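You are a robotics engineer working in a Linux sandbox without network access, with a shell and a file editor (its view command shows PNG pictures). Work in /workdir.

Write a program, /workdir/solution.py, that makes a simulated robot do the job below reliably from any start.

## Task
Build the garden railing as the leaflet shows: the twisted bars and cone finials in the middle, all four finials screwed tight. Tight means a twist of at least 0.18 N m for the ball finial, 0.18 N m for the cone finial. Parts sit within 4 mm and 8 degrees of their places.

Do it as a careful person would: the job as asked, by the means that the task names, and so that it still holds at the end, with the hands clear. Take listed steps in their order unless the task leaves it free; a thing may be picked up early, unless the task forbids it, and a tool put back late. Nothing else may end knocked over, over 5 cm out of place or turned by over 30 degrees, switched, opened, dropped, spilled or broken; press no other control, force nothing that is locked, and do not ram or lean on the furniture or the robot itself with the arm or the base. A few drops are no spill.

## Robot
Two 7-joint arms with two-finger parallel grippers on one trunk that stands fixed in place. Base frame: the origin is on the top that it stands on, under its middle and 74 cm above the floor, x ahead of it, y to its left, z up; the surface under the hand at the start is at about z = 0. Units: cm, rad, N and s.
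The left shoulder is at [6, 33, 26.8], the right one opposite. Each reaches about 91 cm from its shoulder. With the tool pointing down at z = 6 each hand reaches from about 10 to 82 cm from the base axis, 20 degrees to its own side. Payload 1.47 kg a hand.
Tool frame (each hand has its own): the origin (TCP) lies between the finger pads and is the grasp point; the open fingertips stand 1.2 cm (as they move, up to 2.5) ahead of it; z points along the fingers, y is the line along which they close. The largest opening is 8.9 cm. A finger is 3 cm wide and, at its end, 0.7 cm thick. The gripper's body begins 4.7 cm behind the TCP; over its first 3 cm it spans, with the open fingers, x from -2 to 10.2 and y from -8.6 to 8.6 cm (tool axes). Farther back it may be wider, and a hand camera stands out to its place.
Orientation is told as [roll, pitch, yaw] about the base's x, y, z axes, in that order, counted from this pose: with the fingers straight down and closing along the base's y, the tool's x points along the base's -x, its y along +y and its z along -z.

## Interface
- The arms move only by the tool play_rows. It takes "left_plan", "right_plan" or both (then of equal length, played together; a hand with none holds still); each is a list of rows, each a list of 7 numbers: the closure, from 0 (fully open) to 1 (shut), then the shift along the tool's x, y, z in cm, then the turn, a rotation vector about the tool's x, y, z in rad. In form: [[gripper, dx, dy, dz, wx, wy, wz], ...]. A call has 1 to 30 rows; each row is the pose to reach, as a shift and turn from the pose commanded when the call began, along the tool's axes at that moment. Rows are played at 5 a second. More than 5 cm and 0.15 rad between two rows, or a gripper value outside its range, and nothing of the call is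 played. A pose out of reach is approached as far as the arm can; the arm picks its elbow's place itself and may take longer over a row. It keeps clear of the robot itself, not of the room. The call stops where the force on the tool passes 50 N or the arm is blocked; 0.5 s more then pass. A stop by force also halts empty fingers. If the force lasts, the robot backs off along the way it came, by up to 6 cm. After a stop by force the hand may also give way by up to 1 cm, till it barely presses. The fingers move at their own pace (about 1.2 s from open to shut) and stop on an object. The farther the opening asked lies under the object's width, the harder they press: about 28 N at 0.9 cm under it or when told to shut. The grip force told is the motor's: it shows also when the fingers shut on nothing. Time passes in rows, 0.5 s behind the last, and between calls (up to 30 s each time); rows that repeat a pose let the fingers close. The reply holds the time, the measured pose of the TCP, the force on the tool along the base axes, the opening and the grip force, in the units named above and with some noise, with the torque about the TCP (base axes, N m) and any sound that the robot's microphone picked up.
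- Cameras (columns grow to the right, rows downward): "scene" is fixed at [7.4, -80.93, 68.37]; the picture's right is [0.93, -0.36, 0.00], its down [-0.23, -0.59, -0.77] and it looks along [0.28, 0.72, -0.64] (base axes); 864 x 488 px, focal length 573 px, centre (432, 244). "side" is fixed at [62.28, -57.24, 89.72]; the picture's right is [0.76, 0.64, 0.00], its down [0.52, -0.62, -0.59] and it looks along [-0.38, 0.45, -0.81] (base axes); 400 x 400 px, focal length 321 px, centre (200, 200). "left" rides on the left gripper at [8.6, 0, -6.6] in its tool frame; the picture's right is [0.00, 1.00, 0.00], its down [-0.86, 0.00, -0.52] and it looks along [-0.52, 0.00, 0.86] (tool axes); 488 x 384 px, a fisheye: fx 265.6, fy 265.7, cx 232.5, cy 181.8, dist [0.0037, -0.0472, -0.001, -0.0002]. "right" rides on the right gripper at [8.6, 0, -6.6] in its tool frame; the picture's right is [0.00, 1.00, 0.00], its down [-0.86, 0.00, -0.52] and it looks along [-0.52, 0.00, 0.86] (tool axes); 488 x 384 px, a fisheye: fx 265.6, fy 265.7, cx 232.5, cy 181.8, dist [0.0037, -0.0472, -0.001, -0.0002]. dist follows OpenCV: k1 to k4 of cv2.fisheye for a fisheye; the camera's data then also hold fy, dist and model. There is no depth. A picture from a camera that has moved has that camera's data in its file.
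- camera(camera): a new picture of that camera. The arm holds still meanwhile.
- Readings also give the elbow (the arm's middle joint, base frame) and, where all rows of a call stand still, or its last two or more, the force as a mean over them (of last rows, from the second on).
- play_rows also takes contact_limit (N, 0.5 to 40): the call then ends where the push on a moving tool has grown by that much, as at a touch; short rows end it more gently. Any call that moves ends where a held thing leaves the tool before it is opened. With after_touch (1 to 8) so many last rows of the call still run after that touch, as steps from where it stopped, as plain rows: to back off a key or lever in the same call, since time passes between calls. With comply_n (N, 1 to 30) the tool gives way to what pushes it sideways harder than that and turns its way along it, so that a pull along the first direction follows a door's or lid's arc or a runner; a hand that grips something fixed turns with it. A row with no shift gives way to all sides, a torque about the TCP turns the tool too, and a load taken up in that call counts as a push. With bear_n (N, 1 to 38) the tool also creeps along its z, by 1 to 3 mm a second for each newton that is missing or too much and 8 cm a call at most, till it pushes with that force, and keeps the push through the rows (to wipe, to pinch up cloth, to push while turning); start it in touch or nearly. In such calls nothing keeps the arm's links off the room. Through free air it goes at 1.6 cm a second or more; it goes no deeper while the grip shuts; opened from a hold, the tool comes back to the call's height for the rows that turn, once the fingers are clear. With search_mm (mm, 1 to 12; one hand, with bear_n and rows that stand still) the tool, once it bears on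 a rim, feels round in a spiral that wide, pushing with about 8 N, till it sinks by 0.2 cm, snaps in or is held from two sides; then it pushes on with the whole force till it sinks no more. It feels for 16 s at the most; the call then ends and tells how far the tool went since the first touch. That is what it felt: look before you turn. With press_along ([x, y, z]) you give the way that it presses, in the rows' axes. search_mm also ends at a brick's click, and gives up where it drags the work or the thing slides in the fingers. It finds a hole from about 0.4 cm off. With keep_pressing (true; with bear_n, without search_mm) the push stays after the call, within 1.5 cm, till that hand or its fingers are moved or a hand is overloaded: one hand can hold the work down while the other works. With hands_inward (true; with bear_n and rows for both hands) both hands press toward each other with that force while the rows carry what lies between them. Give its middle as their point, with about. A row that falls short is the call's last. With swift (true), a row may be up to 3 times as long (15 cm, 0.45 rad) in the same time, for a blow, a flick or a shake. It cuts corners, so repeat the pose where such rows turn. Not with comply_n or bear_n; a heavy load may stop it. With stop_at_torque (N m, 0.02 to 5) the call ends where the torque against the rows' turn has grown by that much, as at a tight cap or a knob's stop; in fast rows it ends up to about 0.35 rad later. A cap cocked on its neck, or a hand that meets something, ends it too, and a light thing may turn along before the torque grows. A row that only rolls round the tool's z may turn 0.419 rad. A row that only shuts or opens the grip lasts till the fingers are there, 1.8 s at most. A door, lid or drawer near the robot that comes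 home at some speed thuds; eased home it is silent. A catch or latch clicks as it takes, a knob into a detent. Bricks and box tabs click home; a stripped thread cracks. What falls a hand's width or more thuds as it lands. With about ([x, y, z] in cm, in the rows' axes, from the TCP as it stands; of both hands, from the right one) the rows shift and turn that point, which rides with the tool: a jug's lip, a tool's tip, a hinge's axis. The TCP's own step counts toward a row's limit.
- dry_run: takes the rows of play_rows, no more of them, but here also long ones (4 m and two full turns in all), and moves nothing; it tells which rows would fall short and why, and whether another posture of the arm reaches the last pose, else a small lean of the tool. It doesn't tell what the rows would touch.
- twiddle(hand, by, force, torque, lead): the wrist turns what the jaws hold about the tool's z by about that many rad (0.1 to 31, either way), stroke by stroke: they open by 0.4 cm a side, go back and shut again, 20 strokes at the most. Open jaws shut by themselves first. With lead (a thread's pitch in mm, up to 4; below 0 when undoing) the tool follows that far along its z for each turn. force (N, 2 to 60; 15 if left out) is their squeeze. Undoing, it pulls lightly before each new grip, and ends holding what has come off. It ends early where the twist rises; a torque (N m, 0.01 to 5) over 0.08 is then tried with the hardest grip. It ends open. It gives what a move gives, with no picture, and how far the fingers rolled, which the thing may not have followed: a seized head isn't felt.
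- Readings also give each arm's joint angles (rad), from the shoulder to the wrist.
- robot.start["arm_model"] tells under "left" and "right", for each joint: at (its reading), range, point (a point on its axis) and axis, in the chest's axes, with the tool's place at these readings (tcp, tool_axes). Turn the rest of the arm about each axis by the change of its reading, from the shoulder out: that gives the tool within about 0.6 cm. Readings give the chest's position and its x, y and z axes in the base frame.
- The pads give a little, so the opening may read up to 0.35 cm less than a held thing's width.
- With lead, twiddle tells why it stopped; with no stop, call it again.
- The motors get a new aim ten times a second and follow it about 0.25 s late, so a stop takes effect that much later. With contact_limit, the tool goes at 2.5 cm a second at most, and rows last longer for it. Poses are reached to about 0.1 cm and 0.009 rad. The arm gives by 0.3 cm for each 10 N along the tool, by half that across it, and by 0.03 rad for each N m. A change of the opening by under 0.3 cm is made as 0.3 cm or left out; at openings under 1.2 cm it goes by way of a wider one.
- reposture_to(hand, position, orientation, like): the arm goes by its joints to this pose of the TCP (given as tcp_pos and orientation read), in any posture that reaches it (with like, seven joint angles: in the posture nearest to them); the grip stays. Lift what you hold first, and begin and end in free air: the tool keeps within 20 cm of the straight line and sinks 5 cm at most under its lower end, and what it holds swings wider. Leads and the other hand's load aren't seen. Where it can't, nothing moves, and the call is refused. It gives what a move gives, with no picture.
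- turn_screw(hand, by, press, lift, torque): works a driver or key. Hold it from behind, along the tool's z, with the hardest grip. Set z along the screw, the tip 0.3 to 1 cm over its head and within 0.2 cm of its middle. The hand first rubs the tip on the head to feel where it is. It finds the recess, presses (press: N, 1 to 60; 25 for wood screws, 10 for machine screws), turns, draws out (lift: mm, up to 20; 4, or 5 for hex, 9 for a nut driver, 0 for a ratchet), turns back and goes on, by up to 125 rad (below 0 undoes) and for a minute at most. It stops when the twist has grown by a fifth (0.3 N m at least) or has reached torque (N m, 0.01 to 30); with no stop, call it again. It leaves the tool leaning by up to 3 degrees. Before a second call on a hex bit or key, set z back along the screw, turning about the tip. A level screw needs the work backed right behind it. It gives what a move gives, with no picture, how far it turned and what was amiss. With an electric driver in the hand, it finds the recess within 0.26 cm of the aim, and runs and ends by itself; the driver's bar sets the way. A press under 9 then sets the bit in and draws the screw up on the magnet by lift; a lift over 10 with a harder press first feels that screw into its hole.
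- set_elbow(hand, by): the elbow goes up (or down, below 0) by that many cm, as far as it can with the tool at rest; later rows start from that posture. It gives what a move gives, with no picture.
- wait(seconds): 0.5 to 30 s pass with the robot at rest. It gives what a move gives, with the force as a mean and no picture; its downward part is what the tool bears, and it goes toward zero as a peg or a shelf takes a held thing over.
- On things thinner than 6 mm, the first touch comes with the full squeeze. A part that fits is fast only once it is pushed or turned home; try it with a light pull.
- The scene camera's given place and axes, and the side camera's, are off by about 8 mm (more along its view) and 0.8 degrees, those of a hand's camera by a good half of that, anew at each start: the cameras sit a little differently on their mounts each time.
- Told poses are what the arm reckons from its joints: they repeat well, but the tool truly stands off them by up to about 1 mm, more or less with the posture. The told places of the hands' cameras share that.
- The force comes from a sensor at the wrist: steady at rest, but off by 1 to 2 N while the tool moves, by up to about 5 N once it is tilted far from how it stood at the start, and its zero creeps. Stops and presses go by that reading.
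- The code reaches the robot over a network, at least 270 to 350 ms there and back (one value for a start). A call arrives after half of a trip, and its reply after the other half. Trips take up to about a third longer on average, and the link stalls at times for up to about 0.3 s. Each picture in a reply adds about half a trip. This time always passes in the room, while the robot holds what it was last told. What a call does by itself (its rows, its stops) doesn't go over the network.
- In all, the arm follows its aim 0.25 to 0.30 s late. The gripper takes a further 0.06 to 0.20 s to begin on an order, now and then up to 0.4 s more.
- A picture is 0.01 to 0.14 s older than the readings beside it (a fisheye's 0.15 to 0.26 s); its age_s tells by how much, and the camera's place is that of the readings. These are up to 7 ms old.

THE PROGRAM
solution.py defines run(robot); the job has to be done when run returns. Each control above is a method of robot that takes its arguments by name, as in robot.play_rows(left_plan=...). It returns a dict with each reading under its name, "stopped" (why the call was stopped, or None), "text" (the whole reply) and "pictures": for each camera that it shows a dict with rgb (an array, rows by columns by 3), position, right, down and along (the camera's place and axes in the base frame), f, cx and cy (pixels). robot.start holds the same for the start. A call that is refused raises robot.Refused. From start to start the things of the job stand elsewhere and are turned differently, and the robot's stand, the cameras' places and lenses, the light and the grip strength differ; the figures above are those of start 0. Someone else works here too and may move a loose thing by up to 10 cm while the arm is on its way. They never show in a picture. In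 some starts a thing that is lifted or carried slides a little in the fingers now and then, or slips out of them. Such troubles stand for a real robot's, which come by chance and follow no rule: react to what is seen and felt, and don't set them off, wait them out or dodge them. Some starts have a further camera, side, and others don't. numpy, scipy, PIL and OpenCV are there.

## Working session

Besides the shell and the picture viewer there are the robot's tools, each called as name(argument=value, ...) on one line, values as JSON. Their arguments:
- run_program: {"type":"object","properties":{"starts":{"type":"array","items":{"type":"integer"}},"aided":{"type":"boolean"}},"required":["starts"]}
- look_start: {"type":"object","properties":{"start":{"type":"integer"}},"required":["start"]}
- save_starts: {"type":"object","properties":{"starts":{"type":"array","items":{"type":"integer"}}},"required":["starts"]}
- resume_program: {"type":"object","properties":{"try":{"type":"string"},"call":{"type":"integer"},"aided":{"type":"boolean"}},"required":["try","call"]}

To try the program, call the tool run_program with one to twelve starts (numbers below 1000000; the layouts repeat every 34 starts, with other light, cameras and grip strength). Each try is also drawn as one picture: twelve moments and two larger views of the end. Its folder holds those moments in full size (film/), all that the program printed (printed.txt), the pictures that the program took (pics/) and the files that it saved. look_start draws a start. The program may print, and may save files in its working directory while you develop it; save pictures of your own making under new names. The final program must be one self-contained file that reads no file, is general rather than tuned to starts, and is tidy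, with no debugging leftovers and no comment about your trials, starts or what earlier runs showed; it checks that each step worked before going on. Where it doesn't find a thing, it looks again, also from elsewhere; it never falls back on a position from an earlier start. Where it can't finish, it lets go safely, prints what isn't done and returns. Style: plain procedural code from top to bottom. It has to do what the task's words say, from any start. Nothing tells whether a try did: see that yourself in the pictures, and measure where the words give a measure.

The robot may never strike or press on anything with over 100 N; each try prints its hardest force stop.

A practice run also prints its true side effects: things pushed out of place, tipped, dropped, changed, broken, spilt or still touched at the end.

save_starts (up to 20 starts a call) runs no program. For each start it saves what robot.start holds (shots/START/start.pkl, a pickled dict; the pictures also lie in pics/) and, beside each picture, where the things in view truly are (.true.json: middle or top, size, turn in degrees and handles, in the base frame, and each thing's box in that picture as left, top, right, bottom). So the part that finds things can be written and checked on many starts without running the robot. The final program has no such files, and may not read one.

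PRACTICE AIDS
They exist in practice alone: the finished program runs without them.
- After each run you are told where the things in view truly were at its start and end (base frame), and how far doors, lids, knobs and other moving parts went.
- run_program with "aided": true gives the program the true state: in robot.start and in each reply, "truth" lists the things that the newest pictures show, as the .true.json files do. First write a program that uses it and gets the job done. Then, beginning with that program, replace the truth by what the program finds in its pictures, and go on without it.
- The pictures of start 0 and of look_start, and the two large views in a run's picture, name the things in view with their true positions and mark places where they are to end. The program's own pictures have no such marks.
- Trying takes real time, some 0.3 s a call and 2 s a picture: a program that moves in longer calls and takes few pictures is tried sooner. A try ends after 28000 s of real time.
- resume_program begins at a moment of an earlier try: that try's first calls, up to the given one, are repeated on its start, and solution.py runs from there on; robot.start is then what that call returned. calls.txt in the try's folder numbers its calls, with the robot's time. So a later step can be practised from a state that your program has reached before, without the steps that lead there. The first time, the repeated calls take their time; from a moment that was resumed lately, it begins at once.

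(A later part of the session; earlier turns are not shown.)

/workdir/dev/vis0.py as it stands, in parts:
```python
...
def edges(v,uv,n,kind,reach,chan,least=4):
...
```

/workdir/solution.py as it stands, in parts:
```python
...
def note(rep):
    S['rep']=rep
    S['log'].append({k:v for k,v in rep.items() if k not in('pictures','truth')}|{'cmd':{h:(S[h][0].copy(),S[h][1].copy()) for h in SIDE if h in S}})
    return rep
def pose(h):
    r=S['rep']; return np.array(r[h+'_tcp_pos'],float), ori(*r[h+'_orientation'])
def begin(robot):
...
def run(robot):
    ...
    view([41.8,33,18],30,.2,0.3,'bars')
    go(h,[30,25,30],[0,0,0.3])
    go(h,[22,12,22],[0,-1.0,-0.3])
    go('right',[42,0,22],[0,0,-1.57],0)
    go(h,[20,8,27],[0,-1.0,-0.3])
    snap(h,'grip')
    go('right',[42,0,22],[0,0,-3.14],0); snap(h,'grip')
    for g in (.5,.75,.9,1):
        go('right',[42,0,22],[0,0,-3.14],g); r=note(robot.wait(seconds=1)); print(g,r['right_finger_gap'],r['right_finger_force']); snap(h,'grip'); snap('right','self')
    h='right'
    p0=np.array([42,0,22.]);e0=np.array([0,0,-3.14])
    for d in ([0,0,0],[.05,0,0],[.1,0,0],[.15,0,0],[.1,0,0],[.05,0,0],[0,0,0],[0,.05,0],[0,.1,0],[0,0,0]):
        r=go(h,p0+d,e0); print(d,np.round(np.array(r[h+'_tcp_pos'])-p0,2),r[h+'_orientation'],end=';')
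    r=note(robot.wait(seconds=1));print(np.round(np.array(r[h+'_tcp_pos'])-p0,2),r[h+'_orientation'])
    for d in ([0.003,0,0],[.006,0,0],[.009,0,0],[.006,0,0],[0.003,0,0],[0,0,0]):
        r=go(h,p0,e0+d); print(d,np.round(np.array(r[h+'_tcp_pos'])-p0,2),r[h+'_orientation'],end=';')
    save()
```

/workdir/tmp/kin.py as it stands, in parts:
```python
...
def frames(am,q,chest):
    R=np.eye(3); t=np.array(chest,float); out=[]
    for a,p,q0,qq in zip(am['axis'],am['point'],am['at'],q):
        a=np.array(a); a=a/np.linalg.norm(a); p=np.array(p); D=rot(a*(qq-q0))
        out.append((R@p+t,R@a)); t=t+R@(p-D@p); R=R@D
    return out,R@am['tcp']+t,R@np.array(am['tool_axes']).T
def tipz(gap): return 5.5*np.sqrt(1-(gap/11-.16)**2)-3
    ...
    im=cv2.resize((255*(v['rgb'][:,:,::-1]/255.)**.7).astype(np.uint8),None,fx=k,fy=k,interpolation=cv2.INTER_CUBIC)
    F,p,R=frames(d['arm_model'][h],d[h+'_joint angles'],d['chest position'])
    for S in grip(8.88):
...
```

View /workdir/tmp/a.png

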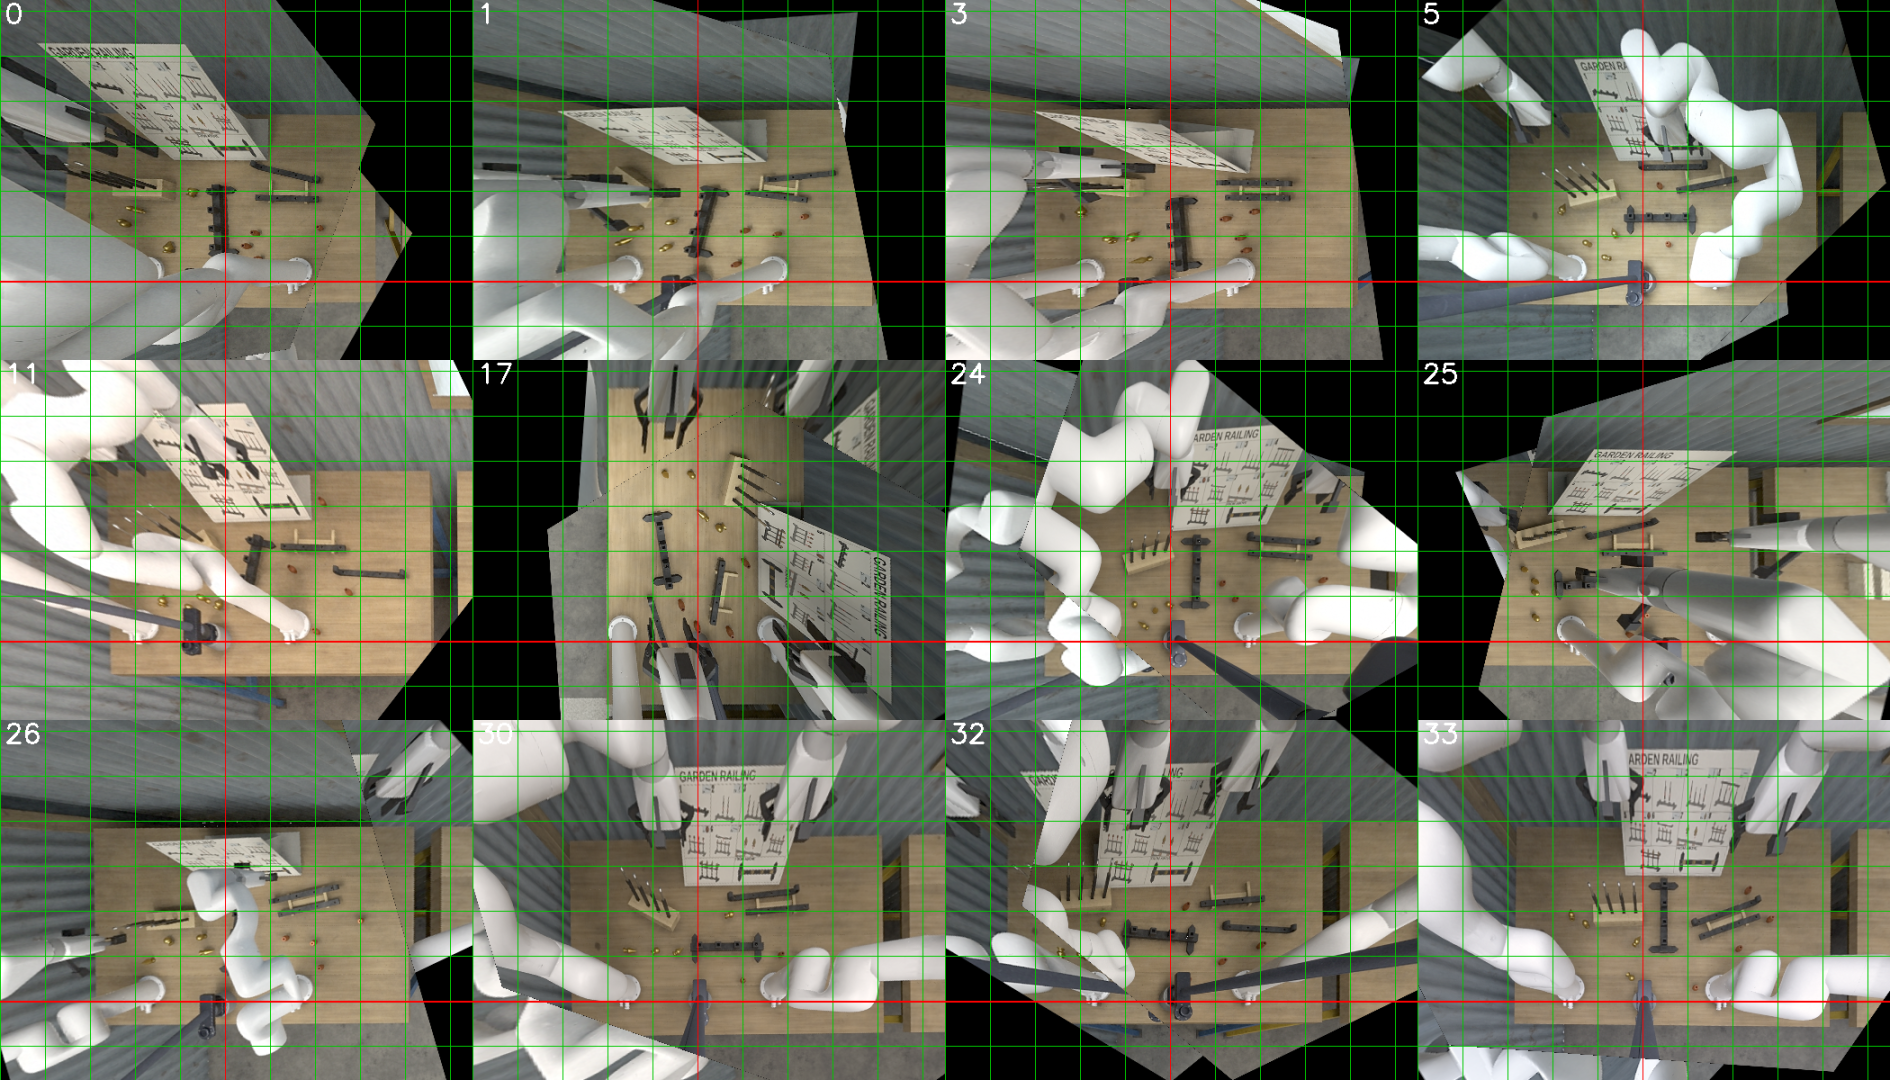

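```bash
cd /workdir
cat > dev/p1_shapes.py <<'E'
"""Builds the garden railing of the leaflet with two arms and their hand cameras.

Order of work: twisted bars, plain bars, straight rail, knuckles, scrolled rail, cone finials, ball finials.
Every part is located by fitting its outline to pictures, measured again in the fingers, and checked in its place.
Lengths are in cm, angles in rad. A pose is a 4 x 4 matrix in the base frame.
"""
import cv2
import numpy as np
from scipy.spatial.transform import Rotation

HANDS = ("left", "right")
S = {}  # what the program knows: robot, readings, commanded poses, camera mounts and the things on the table


class Stuck(Exception):
    """A step could not be done."""


# ---------------------------------------------------------------- poses

UP = np.array([0.0, 0.0, 1.0])
DOWNWARD = np.diag([-1.0, 1.0, -1.0])


def turn(vector):
    return cv2.Rodrigues(np.asarray(vector, float))[0]


def turn_vector(matrix):
    return Rotation.from_matrix(matrix).as_rotvec()


def pose(place=(0, 0, 0), axes=None):
    result = np.eye(4)
    result[:3, 3] = place
    if axes is not None:
        result[:3, :3] = axes
    return result


def flat_pose(x, y, z, yaw):
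    return pose((x, y, z), turn((0, 0, yaw)))


def tool_pose(place, yaw, pitch=0.0, roll=0.0):
    return pose(place, turn((0, 0, yaw)) @ turn((0, pitch, 0)) @ turn((roll, 0, 0)) @ DOWNWARD)


def inverse(frame):
    return pose(-frame[:3, :3].T @ frame[:3, 3], frame[:3, :3].T)


def apply(frame, points):
    return np.asarray(points, float) @ frame[:3, :3].T + frame[:3, 3]


def shifted(frame, by):
    return pose(frame[:3, 3] + by, frame[:3, :3])


def raised(frame, by):
    return shifted(frame, UP * by)


def nudged(frame, six):
    """The frame, shifted along and turned about its own axes."""
    return frame @ pose(six[:3], turn(six[3:6]))


def between(first, second, share):
    step = turn_vector(first[:3, :3].T @ second[:3, :3])
    return pose(first[:3, 3] * (1 - share) + second[:3, 3] * share, first[:3, :3] @ turn(step * share))


def apart(first, second):
    """Distance and angle between two poses."""
    return norm(first[:3, 3] - second[:3, 3]), norm(turn_vector(first[:3, :3].T @ second[:3, :3]))


def norm(vector):
    return float(np.linalg.norm(vector))


def wrap(angle, period=2 * np.pi):
    return (angle + period / 2) % period - period / 2


def heading(vector):
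    return float(np.arctan2(vector[1], vector[0]))


def lean(frame):
    return float(np.arccos(np.clip(frame[2, 2], -1, 1)))


def aligning(axis, wanted):
    """The smallest turn that takes one direction to another."""
    cross = np.cross(axis, wanted)
    return turn(cross / max(norm(cross), 1e-9) * np.arctan2(norm(cross), axis @ wanted))


# ---------------------------------------------------------------- shapes of the parts

SOCKET_X = (-12.0, -4.0, 4.0, 12.0)
SOCKET_TOP, SOCKET_FLOOR = 4.6, 2.6
BAR_BODY, BAR_LENGTH, PIN_RADIUS = 13.4, 19.0, 0.4
RAIL_THICK, KNUCKLE_HIGH = 0.8, 3.0
BLOCK_X, BLOCK_TOP, BLOCK_FLOOR = (-7.5, -2.5, 2.5, 7.5), 4.0, 0.8
LEAFLET_HALF, LEAFLET_DEEP, LEAFLET_HIGH = 21.0, 18.6, 26.5
PROFILES = {  # (radius, height) from the foot up
    "knuckle": [(0.91, 0), (1.12, 0.5), (1.28, 1), (1.35, 1.5), (1.28, 2), (1.12, 2.5), (0.91, 3)],
    "ball": [(1.15, 0), (1.15, 0.3), (0.72, 0.92), (0.7, 1.2), (0.88, 1.5), (1.13, 1.8), (1.31, 2.2), (1.35, 2.55),
             (1.28, 3), (1.11, 3.3), (0.86, 3.6), (0.52, 3.8), (0.1, 3.9)],
    "cone": [(1.15, 0), (1.15, 0.3), (0.72, 0.9), (0.71, 1.2), (0.92, 1.5), (1.18, 1.8), (1.29, 2.1), (1.27, 2.4),
             (1.08, 3), (0.9, 3.5), (0.13, 5.5)],
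}


def rectangle(half_x, half_y, x=0.0, y=0.0):
    return [(x - half_x, y - half_y), (x + half_x, y - half_y), (x + half_x, y + half_y), (x - half_x, y + half_y)]


def circle(radius, count=24, x=0.0, y=0.0):
    return [(x + radius * np.cos(a), y + radius * np.sin(a)) for a in np.arange(count) * 2 * np.pi / count]


def level(polygon, z):
    return np.array([[x, y, z] for x, y in polygon], float)


def prism(polygon, low, high):
    return np.vstack([level(polygon, low), level(polygon, high)])


def lathed(profile):
    return [np.vstack([level(circle(a[0]), a[1]), level(circle(b[0]), b[1])]) for a, b in zip(profile, profile[1:])]


def shape(solids, holes=(), colour=(1.0, 0.3, -0.3)):
    """Convex solids and the rims of dark holes; colour weighs R, G, B so that the part is darker than wood."""
    ends = np.cumsum([0] + [len(piece) for piece in (*solids, *holes)])
    index = [np.arange(a, b) for a, b in zip(ends, ends[1:])]
    return {"points": np.vstack([*solids, *holes]), "solids": index[:len(solids)], "holes": index[len(solids):],
            "colour": np.float32(colour)}


def make_shapes():
    feet = [prism([(x - 1.48, -5), (x, -6.77), (x + 1.48, -5), (x + 1.48, 5), (x, 6.77), (x - 1.48, 5)], 0, 0.9)
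            for x in (-14.04, 14.04)]
    sockets = [prism(rectangle(1.3, 1.3, x), 2.6, SOCKET_TOP) for x in SOCKET_X]
    rail_holes = [level(circle(0.48, 16, x), RAIL_THICK) for x in SOCKET_X]
    scrolls = [prism(circle(1.6, 20, x, 1.6), -1.2, 1.2)[:, [0, 2, 1]] for x in (-14, 14)]
    brass = (0.0, -0.25, 1.6)
    return {
        "foot": shape([prism(rectangle(16, 1.6), 0.9, 2.6), *feet, *sockets],
                      [level(rectangle(0.68, 0.68, x), SOCKET_TOP) for x in SOCKET_X]),
        "bar": shape([prism(rectangle(0.6, 0.6), 0, BAR_BODY), prism(circle(PIN_RADIUS, 16), BAR_BODY, BAR_LENGTH)]),
        "straight": shape([prism(rectangle(13.8, 1.2), 0, RAIL_THICK)], rail_holes),
        "scrolled": shape([prism(rectangle(14, 1.2), 0, RAIL_THICK), *scrolls], rail_holes),
        "knuckle": shape(lathed(PROFILES["knuckle"]), [level(circle(0.46), KNUCKLE_HIGH)], (-0.7, 1.2, 0.8)),
        "ball": shape(lathed(PROFILES["ball"]), (), brass),
        "cone": shape(lathed(PROFILES["cone"]), (), brass),
        "block": shape([prism(rectangle(10.5, 3.75), 0, BLOCK_TOP)], (), (-0.4, -0.5, -0.1)),
    }


SHAPES = make_shapes()
BOXES = {  # what the hands keep clear of: (middle, half sizes, rounding) in the thing's own frame
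    "foot": [((0, 0, 2.3), (16, 1.6, 2.3), 0), ((-14, 0, 0.5), (1.5, 6.8, 0.5), 0), ((14, 0, 0.5), (1.5, 6.8, 0.5), 0)],
    "bar": [((0, 0, 6.7), (0.1, 0.1, 6.1), 0.65), ((0, 0, 16), (0, 0, 2.65), 0.45)],
    "straight": [((0, 0, 0.4), (13.8, 1.2, 0.4), 0)],
    "scrolled": [((0, 0, 0.4), (14, 1.2, 0.4), 0), ((-14, 0, 1.6), (1.6, 1.2, 1.6), 0), ((14, 0, 1.6), (1.6, 1.2, 1.6), 0)],
    "knuckle": [((0, 0, 1.5), (0, 0, 0.4), 1.35)],
    "ball": [((0, 0, 1.7), (0, 0, 0.9), 1.35)],
    "cone": [((0, 0, 1.6), (0, 0, 0.8), 1.3), ((0, 0, 4), (0, 0, 0.9), 0.7)],
    "block": [((0, 0, 2), (10.5, 3.75, 2), 0)],
    "rest": [((-8, 0, 0.6), (0.6, 5, 0.6), 0), ((8, 0, 0.6), (0.6, 5, 0.6), 0), ((0, 0, 0.2), (8, 1.5, 0.2), 0)],
}


def tip_ahead(gap):
    """How far the fingertips stand ahead of the TCP at this opening."""
    return 5.5 * np.sqrt(1 - (gap / 11 - 0.16) ** 2) - 3.0


def finger_solids(gap):
    tip, inner = tip_ahead(gap), gap / 2
    finger = [prism(rectangle(1.5, 0.35, 0, inner + 0.35), tip - 1.6, tip),
              prism(rectangle(1.5, 0.7, 0, inner + 0.7), tip - 4.5, tip - 1.6),
              np.vstack([level(rectangle(1.5, 1.0, 0, inner + 1.3), tip - 4.3),
                         level(rectangle(1.5, 2.0, 0, inner + 2.2), tip - 7.3)])]
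    return [piece * (1, side, 1) for piece in finger for side in (1, -1)]


PALM = np.vstack([level(rectangle(2, 4.2), -4.7), level(rectangle(2.3, 5.2), -8), level(rectangle(3.7, 4.5), -13)])
E
cat > dev/p2_motion.py <<'E'


# ---------------------------------------------------------------- arms: kinematics and clearance

OPEN = 8.88
LENS = pose((8.6, 0, -6.6), np.array([[0, 1, 0], [-0.8559, 0, -0.5172], [-0.5172, 0, 0.8559]]).T)


def load_arms(start):
    for hand in HANDS:
        model = start["arm_model"][hand]
        axes = np.array(model["axis"], float)
        axes /= np.linalg.norm(axes, axis=1)[:, None]
        left, _, right = np.linalg.svd(np.array(model["tool_axes"], float).T)
        S["arm"][hand] = {"axes": axes, "cross": np.array([np.cross(np.eye(3), axis) for axis in axes]),
                          "points": np.array(model["point"], float), "at": np.array(model["at"], float),
                          "range": np.array(model["range"], float), "tool": pose(model["tcp"], left @ right),
                          "chest": np.array(start["chest position"], float)}


def shoulder(hand):
    return S["arm"][hand]["points"][0] + S["arm"][hand]["chest"]


def chain(hand, joints):
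    """For each row of joint angles: a point on every joint axis, the axes, and the tool's pose."""
    arm = S["arm"][hand]
    axes, place = np.tile(np.eye(3), (len(joints), 1, 1)), np.tile(arm["chest"], (len(joints), 1))
    points, directions = [], []
    for k in range(7):
        point, cross, angle = arm["points"][k], arm["cross"][k], (joints[:, k] - arm["at"][k])[:, None, None]
        points.append(axes @ point + place)
        directions.append(axes @ arm["axes"][k])
        axes = axes @ (np.eye(3) + np.sin(angle) * cross + (1 - np.cos(angle)) * (cross @ cross))
        place = points[-1] - axes @ point
    tools = np.tile(np.eye(4), (len(joints), 1, 1))
    tools[:, :3, :3], tools[:, :3, 3] = axes, place
    return np.stack(points, 1), np.stack(directions, 1), tools @ arm["tool"]


def solve(hand, joints, goals, rounds, weights=np.ones(7)):
    """Damped least squares from the given angles; returns the angles and whether they reach the goals."""
    joints = joints.copy()
    for _ in range(rounds + 1):
        points, axes, tools = chain(hand, joints)
        miss = np.hstack([(goals[:, :3, 3] - tools[:, :3, 3]) / 30,
                          turn_vector(goals[:, :3, :3] @ tools[:, :3, :3].transpose(0, 2, 1))])
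        jacobian = np.concatenate([np.cross(axes, tools[:, None, :3, 3] - points) / 30, axes], 2)
        weighted = jacobian * weights[:, None]
        square = jacobian.transpose(0, 2, 1) @ weighted + 2e-4 * np.eye(6)
        step = (weighted @ np.linalg.solve(square, miss[:, :, None]))[:, :, 0]
        joints += step * np.minimum(1, 0.5 / np.maximum(abs(step).max(1), 1e-9))[:, None]
    return joints, np.linalg.norm(miss, axis=1) < 0.004


def slack(hand, joints):
    """How far each posture is from a joint's end or from a stretched elbow."""
    ends = S["arm"][hand]["range"]
    return np.minimum(np.minimum(joints - ends[:, 0], ends[:, 1] - joints).min(-1), joints[..., 3] - 0.42)


def postures(hand, goals, swivels):
    """Elbow-up postures for the goals, with the upper arm's roll held at the given swivels."""
    arm = S["arm"][hand]
    joints = np.tile([0, -0.2, 0, 1.9, 0, 1.4, 0.0], (len(goals), 1))
    joints[:, 2] = swivels
    wrist, now = goals[:, :3, 3] - 20 * goals[:, :3, 2] - shoulder(hand), chain(hand, joints)[2][:, :3, 3] - shoulder(hand)
    joints[:, 0] = wrap(np.arctan2(wrist[:, 1], wrist[:, 0]) - np.arctan2(now[:, 1], now[:, 0])) * arm["axes"][0, 2]
    _, axes, tools = chain(hand, joints)
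    twist = tools[:, :3, :3].transpose(0, 2, 1) @ goals[:, :3, :3]
    joints[:, 6] = (np.arctan2(twist[:, 1, 0] - twist[:, 0, 1], twist[:, 0, 0] + twist[:, 1, 1])
                    * (axes[:, 6] * tools[:, :3, 2]).sum(1))
    joints, good = solve(hand, joints, goals, 16, np.array([1, 1, 0, 1, 1, 1, 1.0]))
    joints[:, [0, 4, 6]] = wrap(joints[:, [0, 4, 6]])
    return joints, good


def follow(hand, joints, starts, goals, steps):
    """The postures that the arm passes on straight tool moves, and whether it gets through."""
    passed, good = [], np.ones(len(joints), bool)
    spin = turn_vector(starts[:, :3, :3].transpose(0, 2, 1) @ goals[:, :3, :3])
    for share in np.arange(1, steps + 1) / steps:
        now = starts * (1 - share) + goals * share
        now[:, :3, :3] = starts[:, :3, :3] @ Rotation.from_rotvec(spin * share).as_matrix()
        before = joints
        joints, reached = solve(hand, joints, now, 3)
        good &= reached & (abs(joints - before).max(1) < 0.7) & (slack(hand, joints) > 0.06)
        passed.append(joints)
    return np.stack(passed, 1), good


def hand_spheres(gap):
    """Spheres (x, y, z, radius) that cover the gripper, in the tool frame."""
    tip, inner = tip_ahead(gap), gap / 2
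    spheres = [(x, side * (inner + out), tip - back, radius) for side in (1, -1)
               for out, back, radius, xs in ((0.35, 0.35, 0.36, (-1.2, -0.4, 0.4, 1.2)), (0.35, 1.1, 0.4, (-1.15, 0, 1.15)),
                                             (0.7, 2.2, 0.8, (-0.85, 0.85)), (0.7, 3.5, 0.9, (-0.8, 0.8)),
                                             (1.4, 5.0, 1.4, (-0.6, 0.6)), (2.8, 6.6, 1.9, (0,)))
               for x in xs]
    spheres += [(0, y, -6.7, 2.1) for y in (-3, -1, 1, 3)] + [(0, y, -10, 3.2) for y in (-3.2, 0, 3.2)]
    spheres += [(0, 0, z, 4.6) for z in (-13.5, -18, -22, -26)] + [(0, y, -15, 1.6) for y in (-5.2, 5.2)]
    spheres += [(-3.9, y, z, 1.7) for y in (-0.9, 0.9) for z in (-8.7, -11)]
    spheres += [(8.8, 0, -7.1, 2.3), (6.6, 0, -9.4, 1.4), (4.6, 0, -10.9, 1.4)]
    return np.array(spheres, float)


def load_spheres(kind, held):
    """Spheres that cover a part held at this pose in the tool frame."""
    if kind in PROFILES:
        own = np.array([(0, 0, z, r) for r, z in PROFILES[kind] if r - 0.3 < z < PROFILES[kind][-1][1] - r + 0.3])
    elif kind == "bar":
        own = np.array([(0, 0, z, 0.7) for z in np.linspace(0.7, 18.3, 14)])
    else:
        own = [(x, y, 0.4, 0.45) for x in np.linspace(-13.4, 13.4, 21) for y in (-0.8, 0.8)]
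        own = np.array(own + [(x, 0, 1.7, 1.7) for x in (-14, 14) if kind == "scrolled"])
    return np.column_stack([apply(held, own[:, :3]), own[:, 3]])


def link_spheres(points, axes):
    """Spheres along forearm and wrist (the first seven) and upper arm, for the output of chain."""
    base, elbow, wrist = points[:, 1], points[:, 3], points[:, 5]
    centres = [wrist, wrist + 5 * axes[:, 5], wrist - 5 * axes[:, 5]]
    centres += [wrist + (elbow - wrist) * share for share in (0.2, 0.4, 0.6, 0.8)]
    centres += [elbow + 4 * axes[:, 3], elbow - 4 * axes[:, 3], elbow * 0.7 + base * 0.3, elbow * 0.4 + base * 0.6]
    return np.stack(centres, 1), np.array([5.5, 5, 5, 6.5, 6.5, 7, 7.5, 7, 7, 7.5, 7.5])


def other(hand):
    return HANDS[1 - HANDS.index(hand)]


def obstacles(hand, skip=(), alone=False):
    """Rounded boxes (frame, half sizes, rounding) for all things and for the other arm."""
    boxes = []
    for thing in S["things"]:
        if not any(thing is left_out for left_out in skip) and thing["pose"] is not None:
            boxes += [(thing["pose"] @ pose(middle), half, rounding) for middle, half, rounding in BOXES[thing["kind"]]]
    boxes += S["room"]
    boxes += [(pose((0, 0, 4)), (0, 0, 4), 5.5), (pose((-3, 0, 10)), (6, 2, 0.5), 2), (pose((-6, 0, 45)), (4, 0, 35), 3)]
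    boxes.append((pose(shoulder(other(hand)) * (1, 1, 0.5)), (0, 0, 14), 8))
    if not alone:
        points, axes, tools = chain(other(hand), joints_now(other(hand))[None])
        centres, radii = link_spheres(points, axes)
        boxes += [(pose(centre), (0, 0, 0), radius + 2) for centre, radius in zip(centres[0], radii)]
        boxes.append((tools[0] @ pose((2.5, 0, -12)), (5, 5, 12), 4.5))
    return boxes


def box_distance(boxes, centres):
    """Distance of each point from the nearest box."""
    nearest = np.full(centres.shape[:-1], np.inf, np.float32)
    centres = centres.astype(np.float32)
    for frame, half, rounding in boxes:
        out = abs((centres - np.float32(frame[:3, 3])) @ np.float32(frame[:3, :3])) - np.float32(half)
        inside = np.minimum(np.maximum(np.maximum(out[..., 0], out[..., 1]), out[..., 2]), 0)
        np.maximum(out, 0, out=out)
        np.minimum(nearest, np.sqrt(np.einsum("...k,...k", out, out)) + inside - rounding, out=nearest)
    return nearest


def clearance(hand, joints, spheres, boxes, floor=0.0):
    """For each posture, the least room that the arm with these tool spheres has; floor counts the table as lower."""
    points, axes, tools = chain(hand, joints)
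    links, link_radii = link_spheres(points, axes)
    centres = np.concatenate([spheres[:, :3] @ tools[:, :3, :3].transpose(0, 2, 1) + tools[:, None, :3, 3], links], 1)
    radii = np.concatenate([spheres[:, 3] + np.clip(-spheres[:, 2] - 3, 0, 10) * 0.06, link_radii + 0.8])
    room = np.minimum(box_distance(boxes, centres), centres[..., 2] + floor) - radii
    base = shoulder(hand)
    column = [(pose(base * (1, 1, 0.5)), (0, 0, 12), 5.2), (pose(base * (1, 1, 0)), (4, 4, 0), 2.2), (pose(base), (0, 0, 2), 8)]
    own = box_distance(column, centres[:, :-6]) - radii[:-6]
    upper = (np.linalg.norm(centres[:, :len(spheres) + 3, None] - links[:, None, -4:], axis=3).min(2)
             - radii[:len(spheres) + 3] - 6)
    return np.minimum(room.min(1), np.minimum(own.min(1), upper.min(1)))


def choose(hand, options, gap, load=None, skip=(), alone=False, floor=1.5, swivels=(0, 0.5, -0.5, 1.1, -1.1)):
    """Ranks options {"path": tool poses, "cost": number} by whether the arm can follow them, and by their room."""
    spheres = hand_spheres(gap) if load is None else np.vstack([hand_spheres(gap), load])
    boxes, ranked = obstacles(hand, skip, alone), {}
    for swivel in swivels:
        todo = [k for k in range(len(options)) if k not in ranked or ranked[k]["room"] < 1.0]
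        if not todo:
            break
        paths = np.array([options[k]["path"] for k in todo])
        joints, good = postures(hand, paths[:, 0], swivel)
        good &= slack(hand, joints) > 0.1
        todo, paths, passed = np.array(todo)[good], paths[good], joints[good][:, None]
        if not len(todo):
            continue
        good = np.ones(len(todo), bool)
        for leg in range(paths.shape[1] - 1):
            distance, angle = np.max([apart(path[leg], path[leg + 1]) for path in paths], 0)
            steps = int(np.clip(max(distance / 2.5, angle / 0.25), 1, 8))
            more, through = follow(hand, passed[:, -1], paths[:, leg], paths[:, leg + 1], steps)
            passed, good = np.concatenate([passed, more], 1), good & through
        for k, row in zip(todo[good], passed[good]):
            room, ease = clearance(hand, row, spheres, boxes, floor).min(), slack(hand, row).min()
            score = 2 * min(room, 1.0) + 0.3 * min(room, 3.0) + 2 * min(ease, 0.4) - 0.3 * abs(swivel) - options[k]["cost"]
            if k not in ranked or score > ranked[k]["score"]:
                ranked[k] = dict(options[k], hand=hand, joints=row[0], room=room, score=score)
    return sorted(ranked.values(), key=lambda option: -option["score"])


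# ---------------------------------------------------------------- arms: moves

def keep(reply):
    S["reply"] = reply
    return reply


def reading(hand, name):
    return np.array(S["reply"][f"{hand}_{name}"], float)


def joints_now(hand):
    return reading(hand, "joint angles")


def gap_now(hand):
    return float(reading(hand, "finger_gap"))


def tool_now(hand):
    roll, pitch, yaw = reading(hand, "orientation")
    return tool_pose(reading(hand, "tcp_pos"), yaw, pitch, roll)


def pause(seconds=0.5):
    return keep(S["robot"].wait(seconds=seconds))


def play(hand, poses, gap=None, **how):
    """Plays one row per pose. Returns why the call was stopped, or None."""
    if gap is not None:
        S["closure"][hand] = float(np.clip(1 - gap / OPEN, 0, 1))
    steps = [inverse(S["aim"][hand]) @ goal for goal in poses]
    rows = [[S["closure"][hand], *map(float, step[:3, 3]), *map(float, turn_vector(step[:3, :3]))] for step in steps]
    reply = keep(S["robot"].play_rows(**{f"{hand}_plan": rows}, **how))
    distance, angle = apart(tool_now(hand), poses[-1])
    astray = reply["stopped"] or "bear_n" in how or distance > 0.5 or angle > 0.03
    S["aim"][hand] = tool_now(hand) if astray else poses[-1]
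    return reply["stopped"]


def slide(hand, goal, gap=None, step=2.5, **how):
    """A straight tool move. Returns why it was stopped, or None."""
    start = S["aim"][hand]
    distance, angle = apart(start, goal)
    count = int(np.ceil(max(distance / step, angle / 0.12, 1e-6)))
    poses = [between(start, goal, (k + 1) / count) for k in range(count)]
    for first in range(0, count, 24):
        stopped = play(hand, poses[first:first + 24], gap, **how)
        if stopped:
            return stopped
    return None


def set_gap(hand, gap):
    play(hand, [S["aim"][hand]], gap)
    return gap_now(hand)


def hoists(hand, joints, tool, heights):
    """Straight ways from a pose up to the given heights, upright or drawn in toward the shoulder."""
    inward = (shoulder(hand) - tool[:3, 3]) * (1, 1, 0)
    far = norm(inward)
    ways = []
    for height in heights:
        rise = max(height - tool[2, 3], 0)
        pull = np.clip(far - np.sqrt(max(60 ** 2 - max(height - 2, 0) ** 2, 400)) - 6, 0, rise) if far > 30 else -min(30 - far, rise / 2)
        ways += [raised(tool, rise), shifted(raised(tool, rise), inward / far * pull)]
    ways = np.array(ways)
    passed, good = follow(hand, np.tile(joints, (len(ways), 1)), np.tile(tool, (len(ways), 1, 1)), ways, 8)
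    good |= np.linalg.norm(ways[:, :3, 3] - tool[:3, 3], axis=1) < 0.01
    return ways, passed, good


def route(hand, joints, goal, load=None, skip=()):
    """The lowest clear way to a posture: up, across by the joints, down. Returns (room, top, top posture, top)."""
    gap = max(gap_now(hand), OPEN * (1 - S["closure"][hand]))
    spheres = hand_spheres(gap) if load is None else np.vstack([hand_spheres(gap), load])
    boxes, start = obstacles(hand, skip), S["aim"][hand]
    heights = [h for h in range(8, 60, 4) if h > min(start[2, 3], goal[2, 3]) - 4]
    ends = []
    for posture, tool in ((joints_now(hand), start), (joints, goal)):
        ways, passed, good = hoists(hand, posture, tool, heights)
        least = min(clearance(hand, posture[None], spheres, boxes)[0] - 0.2, 1.0)
        ends.append((ways, passed, good, least))
    best = None
    for k in range(len(heights)):
        tops = []
        for ways, passed, good, least in ends:
            tops += [(ways[n], passed[n, -1]) for n in (2 * k, 2 * k + 1)
                     if good[n] and clearance(hand, passed[n], spheres, boxes).min() >= least][:1]
        if len(tops) < 2:
            continue
        (first, from_joints), (second, to_joints) = tops
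        shares = np.linspace(0, 1, int(6 + 9 * abs(to_joints - from_joints).max()))[:, None]
        room = clearance(hand, from_joints + (to_joints - from_joints) * shares, spheres, boxes).min()
        if best is None or room > best[0] + 0.3:
            best = (room, first, to_joints, second)
        if room > 2.5:
            break
    return best


def travel(hand, option, load=None, skip=()):
    """Takes the hand to the first pose of a ranked option. Returns whether it got there."""
    goal = option["path"][0]
    way = route(hand, option["joints"], goal, load, skip)
    if way is None or way[0] < 0.6:
        return False
    _, first, joints, second = way
    if apart(first, S["aim"][hand])[0] > 0.3 and slide(hand, first, step=4, contact_limit=None):
        return False
    roll, pitch, yaw = Rotation.from_matrix(second[:3, :3] @ DOWNWARD).as_euler("xyz")
    try:
        reply = keep(S["robot"].reposture_to(hand=hand, position=[float(v) for v in second[:3, 3]],
                                             orientation=[float(roll), float(pitch), float(yaw)],
                                             like=[float(v) for v in joints]))
    except S["robot"].Refused as refusal:
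        debug("refused", refusal)
        return False
    S["aim"][hand] = tool_now(hand) if reply["stopped"] else second
    if reply["stopped"] or (apart(second, goal)[0] > 0.01 and slide(hand, goal, step=4)):
        return False
    return apart(tool_now(hand), goal)[0] < 0.5


def go(ranked, load=None, skip=(), least=0.0, tries=5):
    """Travels to the best option that has room and a clear way, and returns it; None if there is none."""
    for option in [option for option in ranked if option["room"] > least][:tries]:
        if travel(option["hand"], option, load, skip):
            return option
    return None
E
sed -i 's/, step=4, contact_limit=None)/, step=4)/' dev/p2_motion.py
cat > dev/p3_vision.py <<'E'


# ---------------------------------------------------------------- pictures and outline fits

def make_view(picture, hand=None):
    left, _, right = np.linalg.svd(np.array([picture["right"], picture["down"], picture["along"]], float).T)
    view = {key: picture[key] for key in ("f", "fy", "cx", "cy", "dist", "rgb") if key in picture}
    view.update(hand=hand, told=pose(picture["position"], left @ right))
    view["eye"] = view["told"]
    view["image"] = cv2.GaussianBlur(np.float32(picture["rgb"]), (0, 0), 0.6)
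    view["free"] = np.ones(view["image"].shape[:2], np.uint8)
    if hand:
        view.update(tool=tool_now(hand), gap=gap_now(hand))
        remount(view)
    return view


def remount(view):
    """Applies the hand's camera correction and masks the gripper and the dark corners of the lens."""
    view["eye"] = nudged(view["told"], S["mount"][view["hand"]])
    rows, columns = np.indices(view["free"].shape)
    lit = np.hypot(columns - view["cx"], rows - view["cy"]) < 0.96 * view["f"]
    gripper = shape([*finger_solids(view["gap"]), PALM])
    covered = silhouette(view, apply(view["tool"], gripper["points"]), gripper)
    margin = 7 if S["mount"][view["hand"]].any() else 31
    view["free"] = np.uint8(lit & (cv2.dilate(covered, np.ones((margin, margin), np.uint8)) == 0))


def look(hand):
    return make_view(S["robot"].camera(camera=hand)["pictures"][hand], hand)


def project(view, points):
    local = (points - view["eye"][:3, 3]) @ view["eye"][:3, :3]
    if "dist" in view:
        radius = np.maximum(np.hypot(local[..., 0], local[..., 1]), 1e-9)
        angle = np.arctan2(radius, local[..., 2])
        square, k = np.minimum(angle, 1.2) ** 2, view["dist"]
        scale = angle * (1 + square * (k[0] + square * (k[1] + square * (k[2] + square * k[3])))) / radius
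    else:
        scale = 1 / np.maximum(local[..., 2], 1e-3)
    return np.stack([view["f"] * local[..., 0] * scale + view["cx"],
                     view.get("fy", view["f"]) * local[..., 1] * scale + view["cy"]], -1)


def rays(view, pixels):
    plane = (np.asarray(pixels, float) - (view["cx"], view["cy"])) / (view["f"], view.get("fy", view["f"]))
    radius = np.maximum(np.linalg.norm(plane, axis=-1), 1e-9)
    angle = np.arctan(radius)
    if "dist" in view:
        k = view["dist"]
        for _ in range(8):
            square = np.minimum(angle, 1.2) ** 2
            angle = radius / (1 + square * (k[0] + square * (k[1] + square * (k[2] + square * k[3]))))
    local = np.concatenate([plane * (np.sin(angle) / radius)[..., None], np.cos(angle)[..., None]], -1)
    return local @ view["eye"][:3, :3].T


def at_height(view, pixels, height):
    direction, eye = rays(view, pixels), view["eye"][:3, 3]
    return eye + direction * ((height - eye[2]) / np.minimum(direction[..., 2], -1e-3))[..., None]


def sample(image, pixels):
    pixels = np.float32(np.clip(pixels, -1e4, 1e4))
    return cv2.remap(image, pixels[..., 0], pixels[..., 1], cv2.INTER_LINEAR, borderMode=cv2.BORDER_CONSTANT)


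def hull(view, points, index):
    """The corners of a convex solid that make its outline, in order."""
    out = points[index] - view["eye"][:3, 3]
    ahead = out.mean(0) / norm(out.mean(0))
    if (out @ ahead).min() < 0.2 or ahead @ view["eye"][:3, 2] < 0.05:
        return None
    right = np.cross(view["eye"][:3, 1], ahead)
    flat = np.stack([out @ right, out @ np.cross(ahead, right)], 1) / (out @ ahead)[:, None]
    return index[cv2.convexHull(np.float32(flat * 1000), returnPoints=False).ravel()]


def silhouette(view, points, model, zoom=1, hulls=None):
    mask = np.zeros(np.array(view["free"].shape) * zoom, np.uint8)
    shares = np.linspace(0, 1, 7)[None, :-1, None]
    for corners in hulls or [hull(view, points, index) for index in model["solids"]]:
        if corners is not None:
            line = points[corners][:, None] * (1 - shares) + points[np.roll(corners, -1)][:, None] * shares
            polygon = np.clip((project(view, line.reshape(-1, 3)) + 0.5) * zoom - 0.5, -1e4, 1e4)
            cv2.fillPoly(mask, [np.int32(np.round(polygon * 16))], 1, cv2.LINE_8, 4)
    return mask


def stations(view, points, loop, step, is_hole):
    after = np.roll(loop, -1)
    lengths = np.clip(np.linalg.norm(project(view, points[loop]) - project(view, points[after]), axis=1), 1e-6, 600)
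    ends = np.r_[0, np.cumsum(lengths)]
    marks = np.arange(step / 2, ends[-1], step)
    k = np.searchsorted(ends, marks) - 1
    return loop[k], after[k], (marks - ends[k]) / lengths[k], np.full(len(k), is_hole)


def outline(view, points, model, step=2.5):
    """Stations on the visible outline and hole rims: corners, share between them, hole flag, pixel, outward normal."""
    hulls = [hull(view, points, index) for index in model["solids"]]
    pieces = [stations(view, points, corners, step, False) for corners in hulls if corners is not None]
    pieces += [stations(view, points, rim[::-1], step * 0.6, True) for rim in model["holes"]
               if cv2.contourArea(np.float32(project(view, points[rim])), True) < -8]
    if not sum(len(piece[0]) for piece in pieces):
        return None
    first, second, share, is_hole = (np.concatenate(column) for column in zip(*pieces))
    places = points[first] + (points[second] - points[first]) * share[:, None]
    pixels = project(view, places)
    tangent = project(view, places + (points[second] - points[first]) * 1e-3) - pixels
    normal = tangent[:, ::-1] * (1, -1) / np.maximum(np.linalg.norm(tangent, axis=1), 1e-12)[:, None]
    outside = pixels[:, None] + normal[:, None] * np.array([[1.2], [3.0]])
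    seen = is_hole | (sample(silhouette(view, points, model, 2, hulls), outside * 2 + 0.5).max(1) == 0)
    seen &= sample(view["free"], pixels[:, None] + normal[:, None] * np.array([[-2.0], [3.0]])).min(1) > 0
    if not seen.any():
        return None
    return tuple(column[seen] for column in (first, second, share[:, None], is_hole, pixels, normal))


def edge_offsets(view, pixels, normal, is_hole, reach, colour):
    """How far along each normal the picture's edge lies, and how clear it is (0 to 1)."""
    offsets = np.arange(-reach - 1, reach + 1.01, 0.5)
    profile = sample(view["image"], pixels[:, None] + normal[:, None] * offsets[:, None])
    value = np.where(is_hole[:, None], profile.mean(2), profile @ colour)
    slope, offsets = value[:, 2:] - value[:, :-2], offsets[1:-1]
    peaks = (slope[:, 1:-1] >= slope[:, 2:]) & (slope[:, 1:-1] >= slope[:, :-2])
    score = slope[:, 1:-1] * np.exp(-0.5 * (offsets[1:-1] / reach) ** 2) * peaks
    k, rows = score.argmax(1) + 1, np.arange(len(score))
    before, peak, after = slope[rows, k - 1], slope[rows, k], slope[rows, k + 1]
    fine = np.clip(0.5 * (before - after) / np.minimum(before - 2 * peak + after, -1e-6), -1, 1)
    full = np.where(is_hole, 5.0, 10.0)
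    return offsets[k] + 0.5 * fine, np.clip(peak / full, 0, 1) * (score.max(1) > full / 4)


def fit(arrange, model, spread, reaches=(8, 5, 3, 2, 2)):
    """Finds the numbers x for which arrange(x), a list of (view, pose of the model), matches the pictures' edges.

    spread says how far each number may be from zero. Returns x and the share of the outline that lies on edges.
    """
    spread = np.array(spread, float)
    x, quality = np.zeros(len(spread)), 0.0
    for reach in reaches:
        found = []
        for k, (view, frame) in enumerate(arrange(x)):
            marks = outline(view, apply(frame, model["points"]), model)
            if marks:
                first, second, share, is_hole, pixels, normal = marks
                offset, weight = edge_offsets(view, pixels, normal, is_hole, reach, model["colour"])
                own = model["points"][first] * (1 - share) + model["points"][second] * share
                found.append((k, own, normal, (pixels * normal).sum(1) + offset, weight))
        if sum(len(entry[1]) for entry in found) < 8:
            return x, 0.0

        def misses(numbers):
            scene = arrange(numbers)
            return np.concatenate([(project(scene[k][0], apply(scene[k][1], own)) * normal).sum(1) - edge
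                                   for k, own, normal, edge, _ in found])

        clear, miss = np.concatenate([entry[4] for entry in found]), misses(x)
        jacobian = np.stack([(misses(x + unit * 1e-4) - miss) / 1e-4 for unit in np.eye(len(x))], 1)
        step = np.zeros(len(x))
        for width in (reach, reach / 2, reach / 3, reach / 4, reach / 4):
            weight = clear / (1 + ((miss + jacobian @ step) / width) ** 2) ** 2
            step = -np.linalg.solve(jacobian.T @ (jacobian * weight[:, None]) + np.diag(spread ** -2),
                                    jacobian.T @ (weight * miss) + x / spread ** 2)
        x += step
        quality = float(np.mean((abs(miss + jacobian @ step) < 0.9) & (clear > 0)))
    return x, quality


def fit_pose(views, model, guess, spread, reaches=(8, 5, 3, 2, 2), pivot=(0, 0, 0)):
    """Fits a thing that stands still; spread is along and about the guess's own axes at the pivot."""
    centre, back = guess @ pose(pivot), pose(-np.array(pivot, float))
    x, quality = fit(lambda x: [(view, nudged(centre, x) @ back) for view in views], model,
                     np.maximum(spread, 1e-5), reaches)
    return nudged(centre, x) @ back, quality


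def facing(point, distance, yaw, pitch=0.0, roll=0.0, right=0.0, down=-0.1):
    """The tool pose from which the camera sees the point at this distance and at this place in its picture."""
    tool = tool_pose((0, 0, 0), yaw, pitch, roll)
    eye = tool @ LENS
    direction = eye[:3, :3] @ (np.tan(right), np.tan(down), 1)
    return shifted(tool, point - direction / norm(direction) * distance - eye[:3, 3])
E
cat > dev/hooks.py <<'E'


# DEV-BEGIN
import pickle, time
DEV = {"log": [], "pics": [], "t0": time.time(), "label": ""}
np.set_printoptions(precision=3, suppress=True, linewidth=200)
def debug(*a): print(f"[{S['reply']['clock']:.0f} #{len(DEV['log'])}]", *a)
class Spy:
    def __init__(s, r): s.r = r; s.Refused = r.Refused; s.start = r.start
    def __getattr__(s, n):
        def f(**k):
            try: rep = getattr(s.r, n)(**k)
            except s.Refused as e:
                DEV["log"].append({"call": n, "args": k, "refused": str(e)}); raise
            DEV["log"].append({a: b for a, b in rep.items() if a != "pictures"} | {"call": n, "args": k})
            if "truth" in rep: DEV["truth"] = rep["truth"]
            return rep
        return f
_look = look
def look(hand):
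    v = _look(hand)
    DEV["pics"].append({k: x for k, x in v.items() if k not in ("image", "free")} | {"label": DEV["label"], "call": len(DEV["log"]), "truth": DEV.get("truth")})
    return v
def label(t): DEV["label"] = t
def dev_save():
    pickle.dump({"log": DEV["log"], "pics": DEV["pics"], "start": S["robot"].start, "S": {k: v for k, v in S.items() if k not in ("robot", "views")}}, open("data.pkl", "wb"))
    print("real time", round(time.time() - DEV["t0"]), "cpu", round(time.process_time()))
# DEV-END
E
cat > dev/exp_common.py <<'E'

KIND={'foot rail':'foot','plain bar':'bar','twisted bar':'bar','copper knuckle':'knuckle','straight rail':'straight','scrolled rail':'scrolled','ball finial':'ball','cone finial':'cone','bar block':'block','rail rest':'rest'}
HALF={'foot':2.3,'bar':9.5,'knuckle':1.5,'straight':.4,'scrolled':1.6,'ball':1.95,'cone':2.75,'block':2,'rest':.6}
def true_pose(t):
    k=KIND[t['name']]; y=np.radians(t['yaw']); R=turn((0,0,y))@turn((np.radians(t['tilt']),0,0))
    return pose(np.array(t['centre'])-R[:,2]*HALF[k],R)
def begin(robot):
    S.clear(); S.update(robot=Spy(robot),arm={},things=[],room=[],mount={h:np.zeros(6) for h in HANDS})
    keep(robot.start)
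    if 'arm_model' in robot.start: load_arms(robot.start)
    else:
        st=pickle.load(open('/workdir/shots/0/start.pkl','rb')); load_arms(st)
    S['aim']={h:tool_now(h) for h in HANDS}; S['closure']={h:0. if gap_now(h)>8.5 else (1. if reading(h,'finger_force')>5 else 1-gap_now(h)/OPEN) for h in HANDS}
def truth_things(tr):
    S['things']=[{'kind':KIND[t['name']],'name':t['name'],'pose':true_pose(t)} for t in tr if t['name'] in KIND]
    S['room']=[(pose((66,3,13)),(10,21,13.5),0),(pose((85,0,50)),(10,200,100),0),(pose((0,80,50)),(200,10,100),0)]
def named(n): return [t for t in S['things'] if t['name']==n or t['kind']==n]
def say(tag,h):
    r=S['reply']; debug(tag,r[h+'_tcp_pos'],r[h+'_orientation'],'F',r[h+'_contact_force'],'T',r[h+'_wrist_torque'],'gap',r[h+'_finger_gap'],r[h+'_finger_force'],r['stopped'] or '',[l for l in r['text'].split('\n') if not l.startswith(('clock','left','right','chest'))])
def goto(h,T,load=None,skip=()):
    o=go(choose(h,[{'path':[T],'cost':0}],gap_now(h),load,skip),load,skip)
    if o is None: raise Stuck(f'no way {T[:3,3]}')
def calibrate(h,foot):
    c=foot['pose'][:3,3]+UP*2; az=heading(c-shoulder(h)); sg=1 if h=='left' else -1; V=[]
    for rel,pitch,roll,right in ((.9,.5,0,.35),(.9,-.1,0,-.3),(2.3,.3,.35,0),(3.7,.55,0,-.3),(3.7,0,0,.3),(5.2,.3,-.35,0)):
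        opts=[{'path':[facing(c,d,az+sg*(rel+a),pitch,roll,right)],'cost':abs(a)+(d-30)*.1} for a in(0,.3,-.3) for d in(30,34,38)]
        if go(choose(h,opts,OPEN),least=1): V.append(look(h)); pause(); DEV['pics'][-1]['after']=tool_now(h)
    def arr(x): return [(dict(v,eye=nudged(v['told'],x[3:9])),nudged(foot['pose'],(x[0],x[1],0,0,0,x[2]))) for v in V]
    x,q=fit(arr,SHAPES['foot'],[1,1,.1]+[.5]*3+[.01]*3,(12,8,6,4,3,2,2))
    S['mount'][h]=x[3:9]; foot['pose']=arr(x)[0][1]; debug('cal',h,len(V),x,q,foot['pose'][:3,3],np.degrees(heading(foot['pose'][:3,0])))
E
cat > dev/build.sh <<'E'
#!/bin/bash
cd /workdir/dev; cat p1_shapes.py p2_motion.py p3_vision.py hooks.py "$@" > ../solution.py
E
chmod +x dev/build.sh
cat > dev/e1.py <<'E'
def run(robot):
    begin(robot); truth_things(robot.start['truth'])
    try: main()
    finally: dev_save()
def main():
    foot=named('foot')[0]
    goto('left',tool_pose((28,48,36),1.6)); say('park','left')
    calibrate('right',foot)
    goto('right',tool_pose((28,-48,36),-1.6))
    calibrate('left',foot)
    h='left'
    rng=np.random.default_rng(0); T=tool_pose((30,15,25),1.0); goto(h,T); E=[]
    for k in range(16):
        G=shifted(T,np.r_[rng.uniform(-.3,.3,2),(k%2)*.6]); slide(h,G,step=.2 if k>=8 else 2.5); a=tool_now(h); pause(); b=tool_now(h)
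        print(k,a[:3,3]-G[:3,3],turn_vector(a[:3,:3]@G[:3,:3].T),b[:3,3]-a[:3,3],turn_vector(b[:3,:3]@a[:3,:3].T))
    # bar
    bar=min(named('twisted bar'),key=lambda t:t['pose'][1,3]); B=bar['pose']; top=apply(B,(0,0,19)); yaw=heading(B[:3,0])
    G=[tool_pose(top-UP*2.9,yaw+k*np.pi) for k in(0,1)]
    set_gap(h,3.5)
    o=go(choose(h,[{'path':[raised(g,8),g],'cost':0} for g in G],3.5,skip=[bar])); g=o['path'][1]; label('bar'); look(h)
    slide(h,g,contact_limit=5); say('down',h); look(h); set_gap(h,0); say('grip',h); look(h)
    held=inverse(tool_now(h))@B
    slide(h,raised(g,6)); say('lift',h); pause(); say('lift',h); look(h)
    load=load_spheres('bar',held); bar['pose']=None
    F=foot['pose']
    opts=[]
    for k in range(4):
        P=F@flat_pose(4,0,SOCKET_TOP+1,k*np.pi/2)@inverse(held); opts.append({'path':[shifted(P,F[:3,1]*5+UP*1),P],'cost':0 if k%2 else 1})
    o=go(choose(h,opts,.8,load),load); pause(); v=look(h); say('near',h)
    body=shape([prism(rectangle(.6,.6),0,BAR_BODY)])
    B2,q=fit_pose([v],body,v['tool']@held,(.3,.1,.02,.01,.02,.05),(4,3,2,2),pivot=(0,0,16)); held2=inverse(v['tool'])@B2
    debug('in hand',held[:3,3],held2[:3,3],q,turn_vector(held[:3,:3].T@held2[:3,:3]))
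    F2,q=fit_pose([v],SHAPES['foot'],F,(.3,.3,0,0,0,.02),(3,2,2)); debug('foot',F2[:3,3],q)
    k=np.round(heading(inverse(F2)[:3,:3]@B2[:3,0])/(np.pi/2))
    P=F2@flat_pose(4,0,SOCKET_TOP+.6,k*np.pi/2)@inverse(held2)
    slide(h,P); pause(); look(h); debug('err',(inverse(F2)@tool_now(h)@held2)[:3,3])
    s=slide(h,raised(P,-3.2),step=.3,contact_limit=3); say('ins',h); debug('at',(inverse(F2)@tool_now(h)@held2)[:3,3]); look(h)
    pause(); say('w',h)
    if (tool_now(h)@held2)[2,3]>4.2:
        play(h,[S['aim'][h]]*3,bear_n=6,search_mm=3); say('search',h); debug('at',(inverse(F2)@tool_now(h)@held2)[:3,3]); look(h)
    play(h,[S['aim'][h]]*8,bear_n=10); say('bear',h); debug('at',(inverse(F2)@tool_now(h)@held2)[:3,3]); look(h)
    set_gap(h,3.5); slide(h,raised(S['aim'][h],8)); look(h)
    debug([t for t in DEV['truth'] if 'bar' in t['name']])
E
dev/build.sh exp_common.py e1.py
```

```text
(no output)
```

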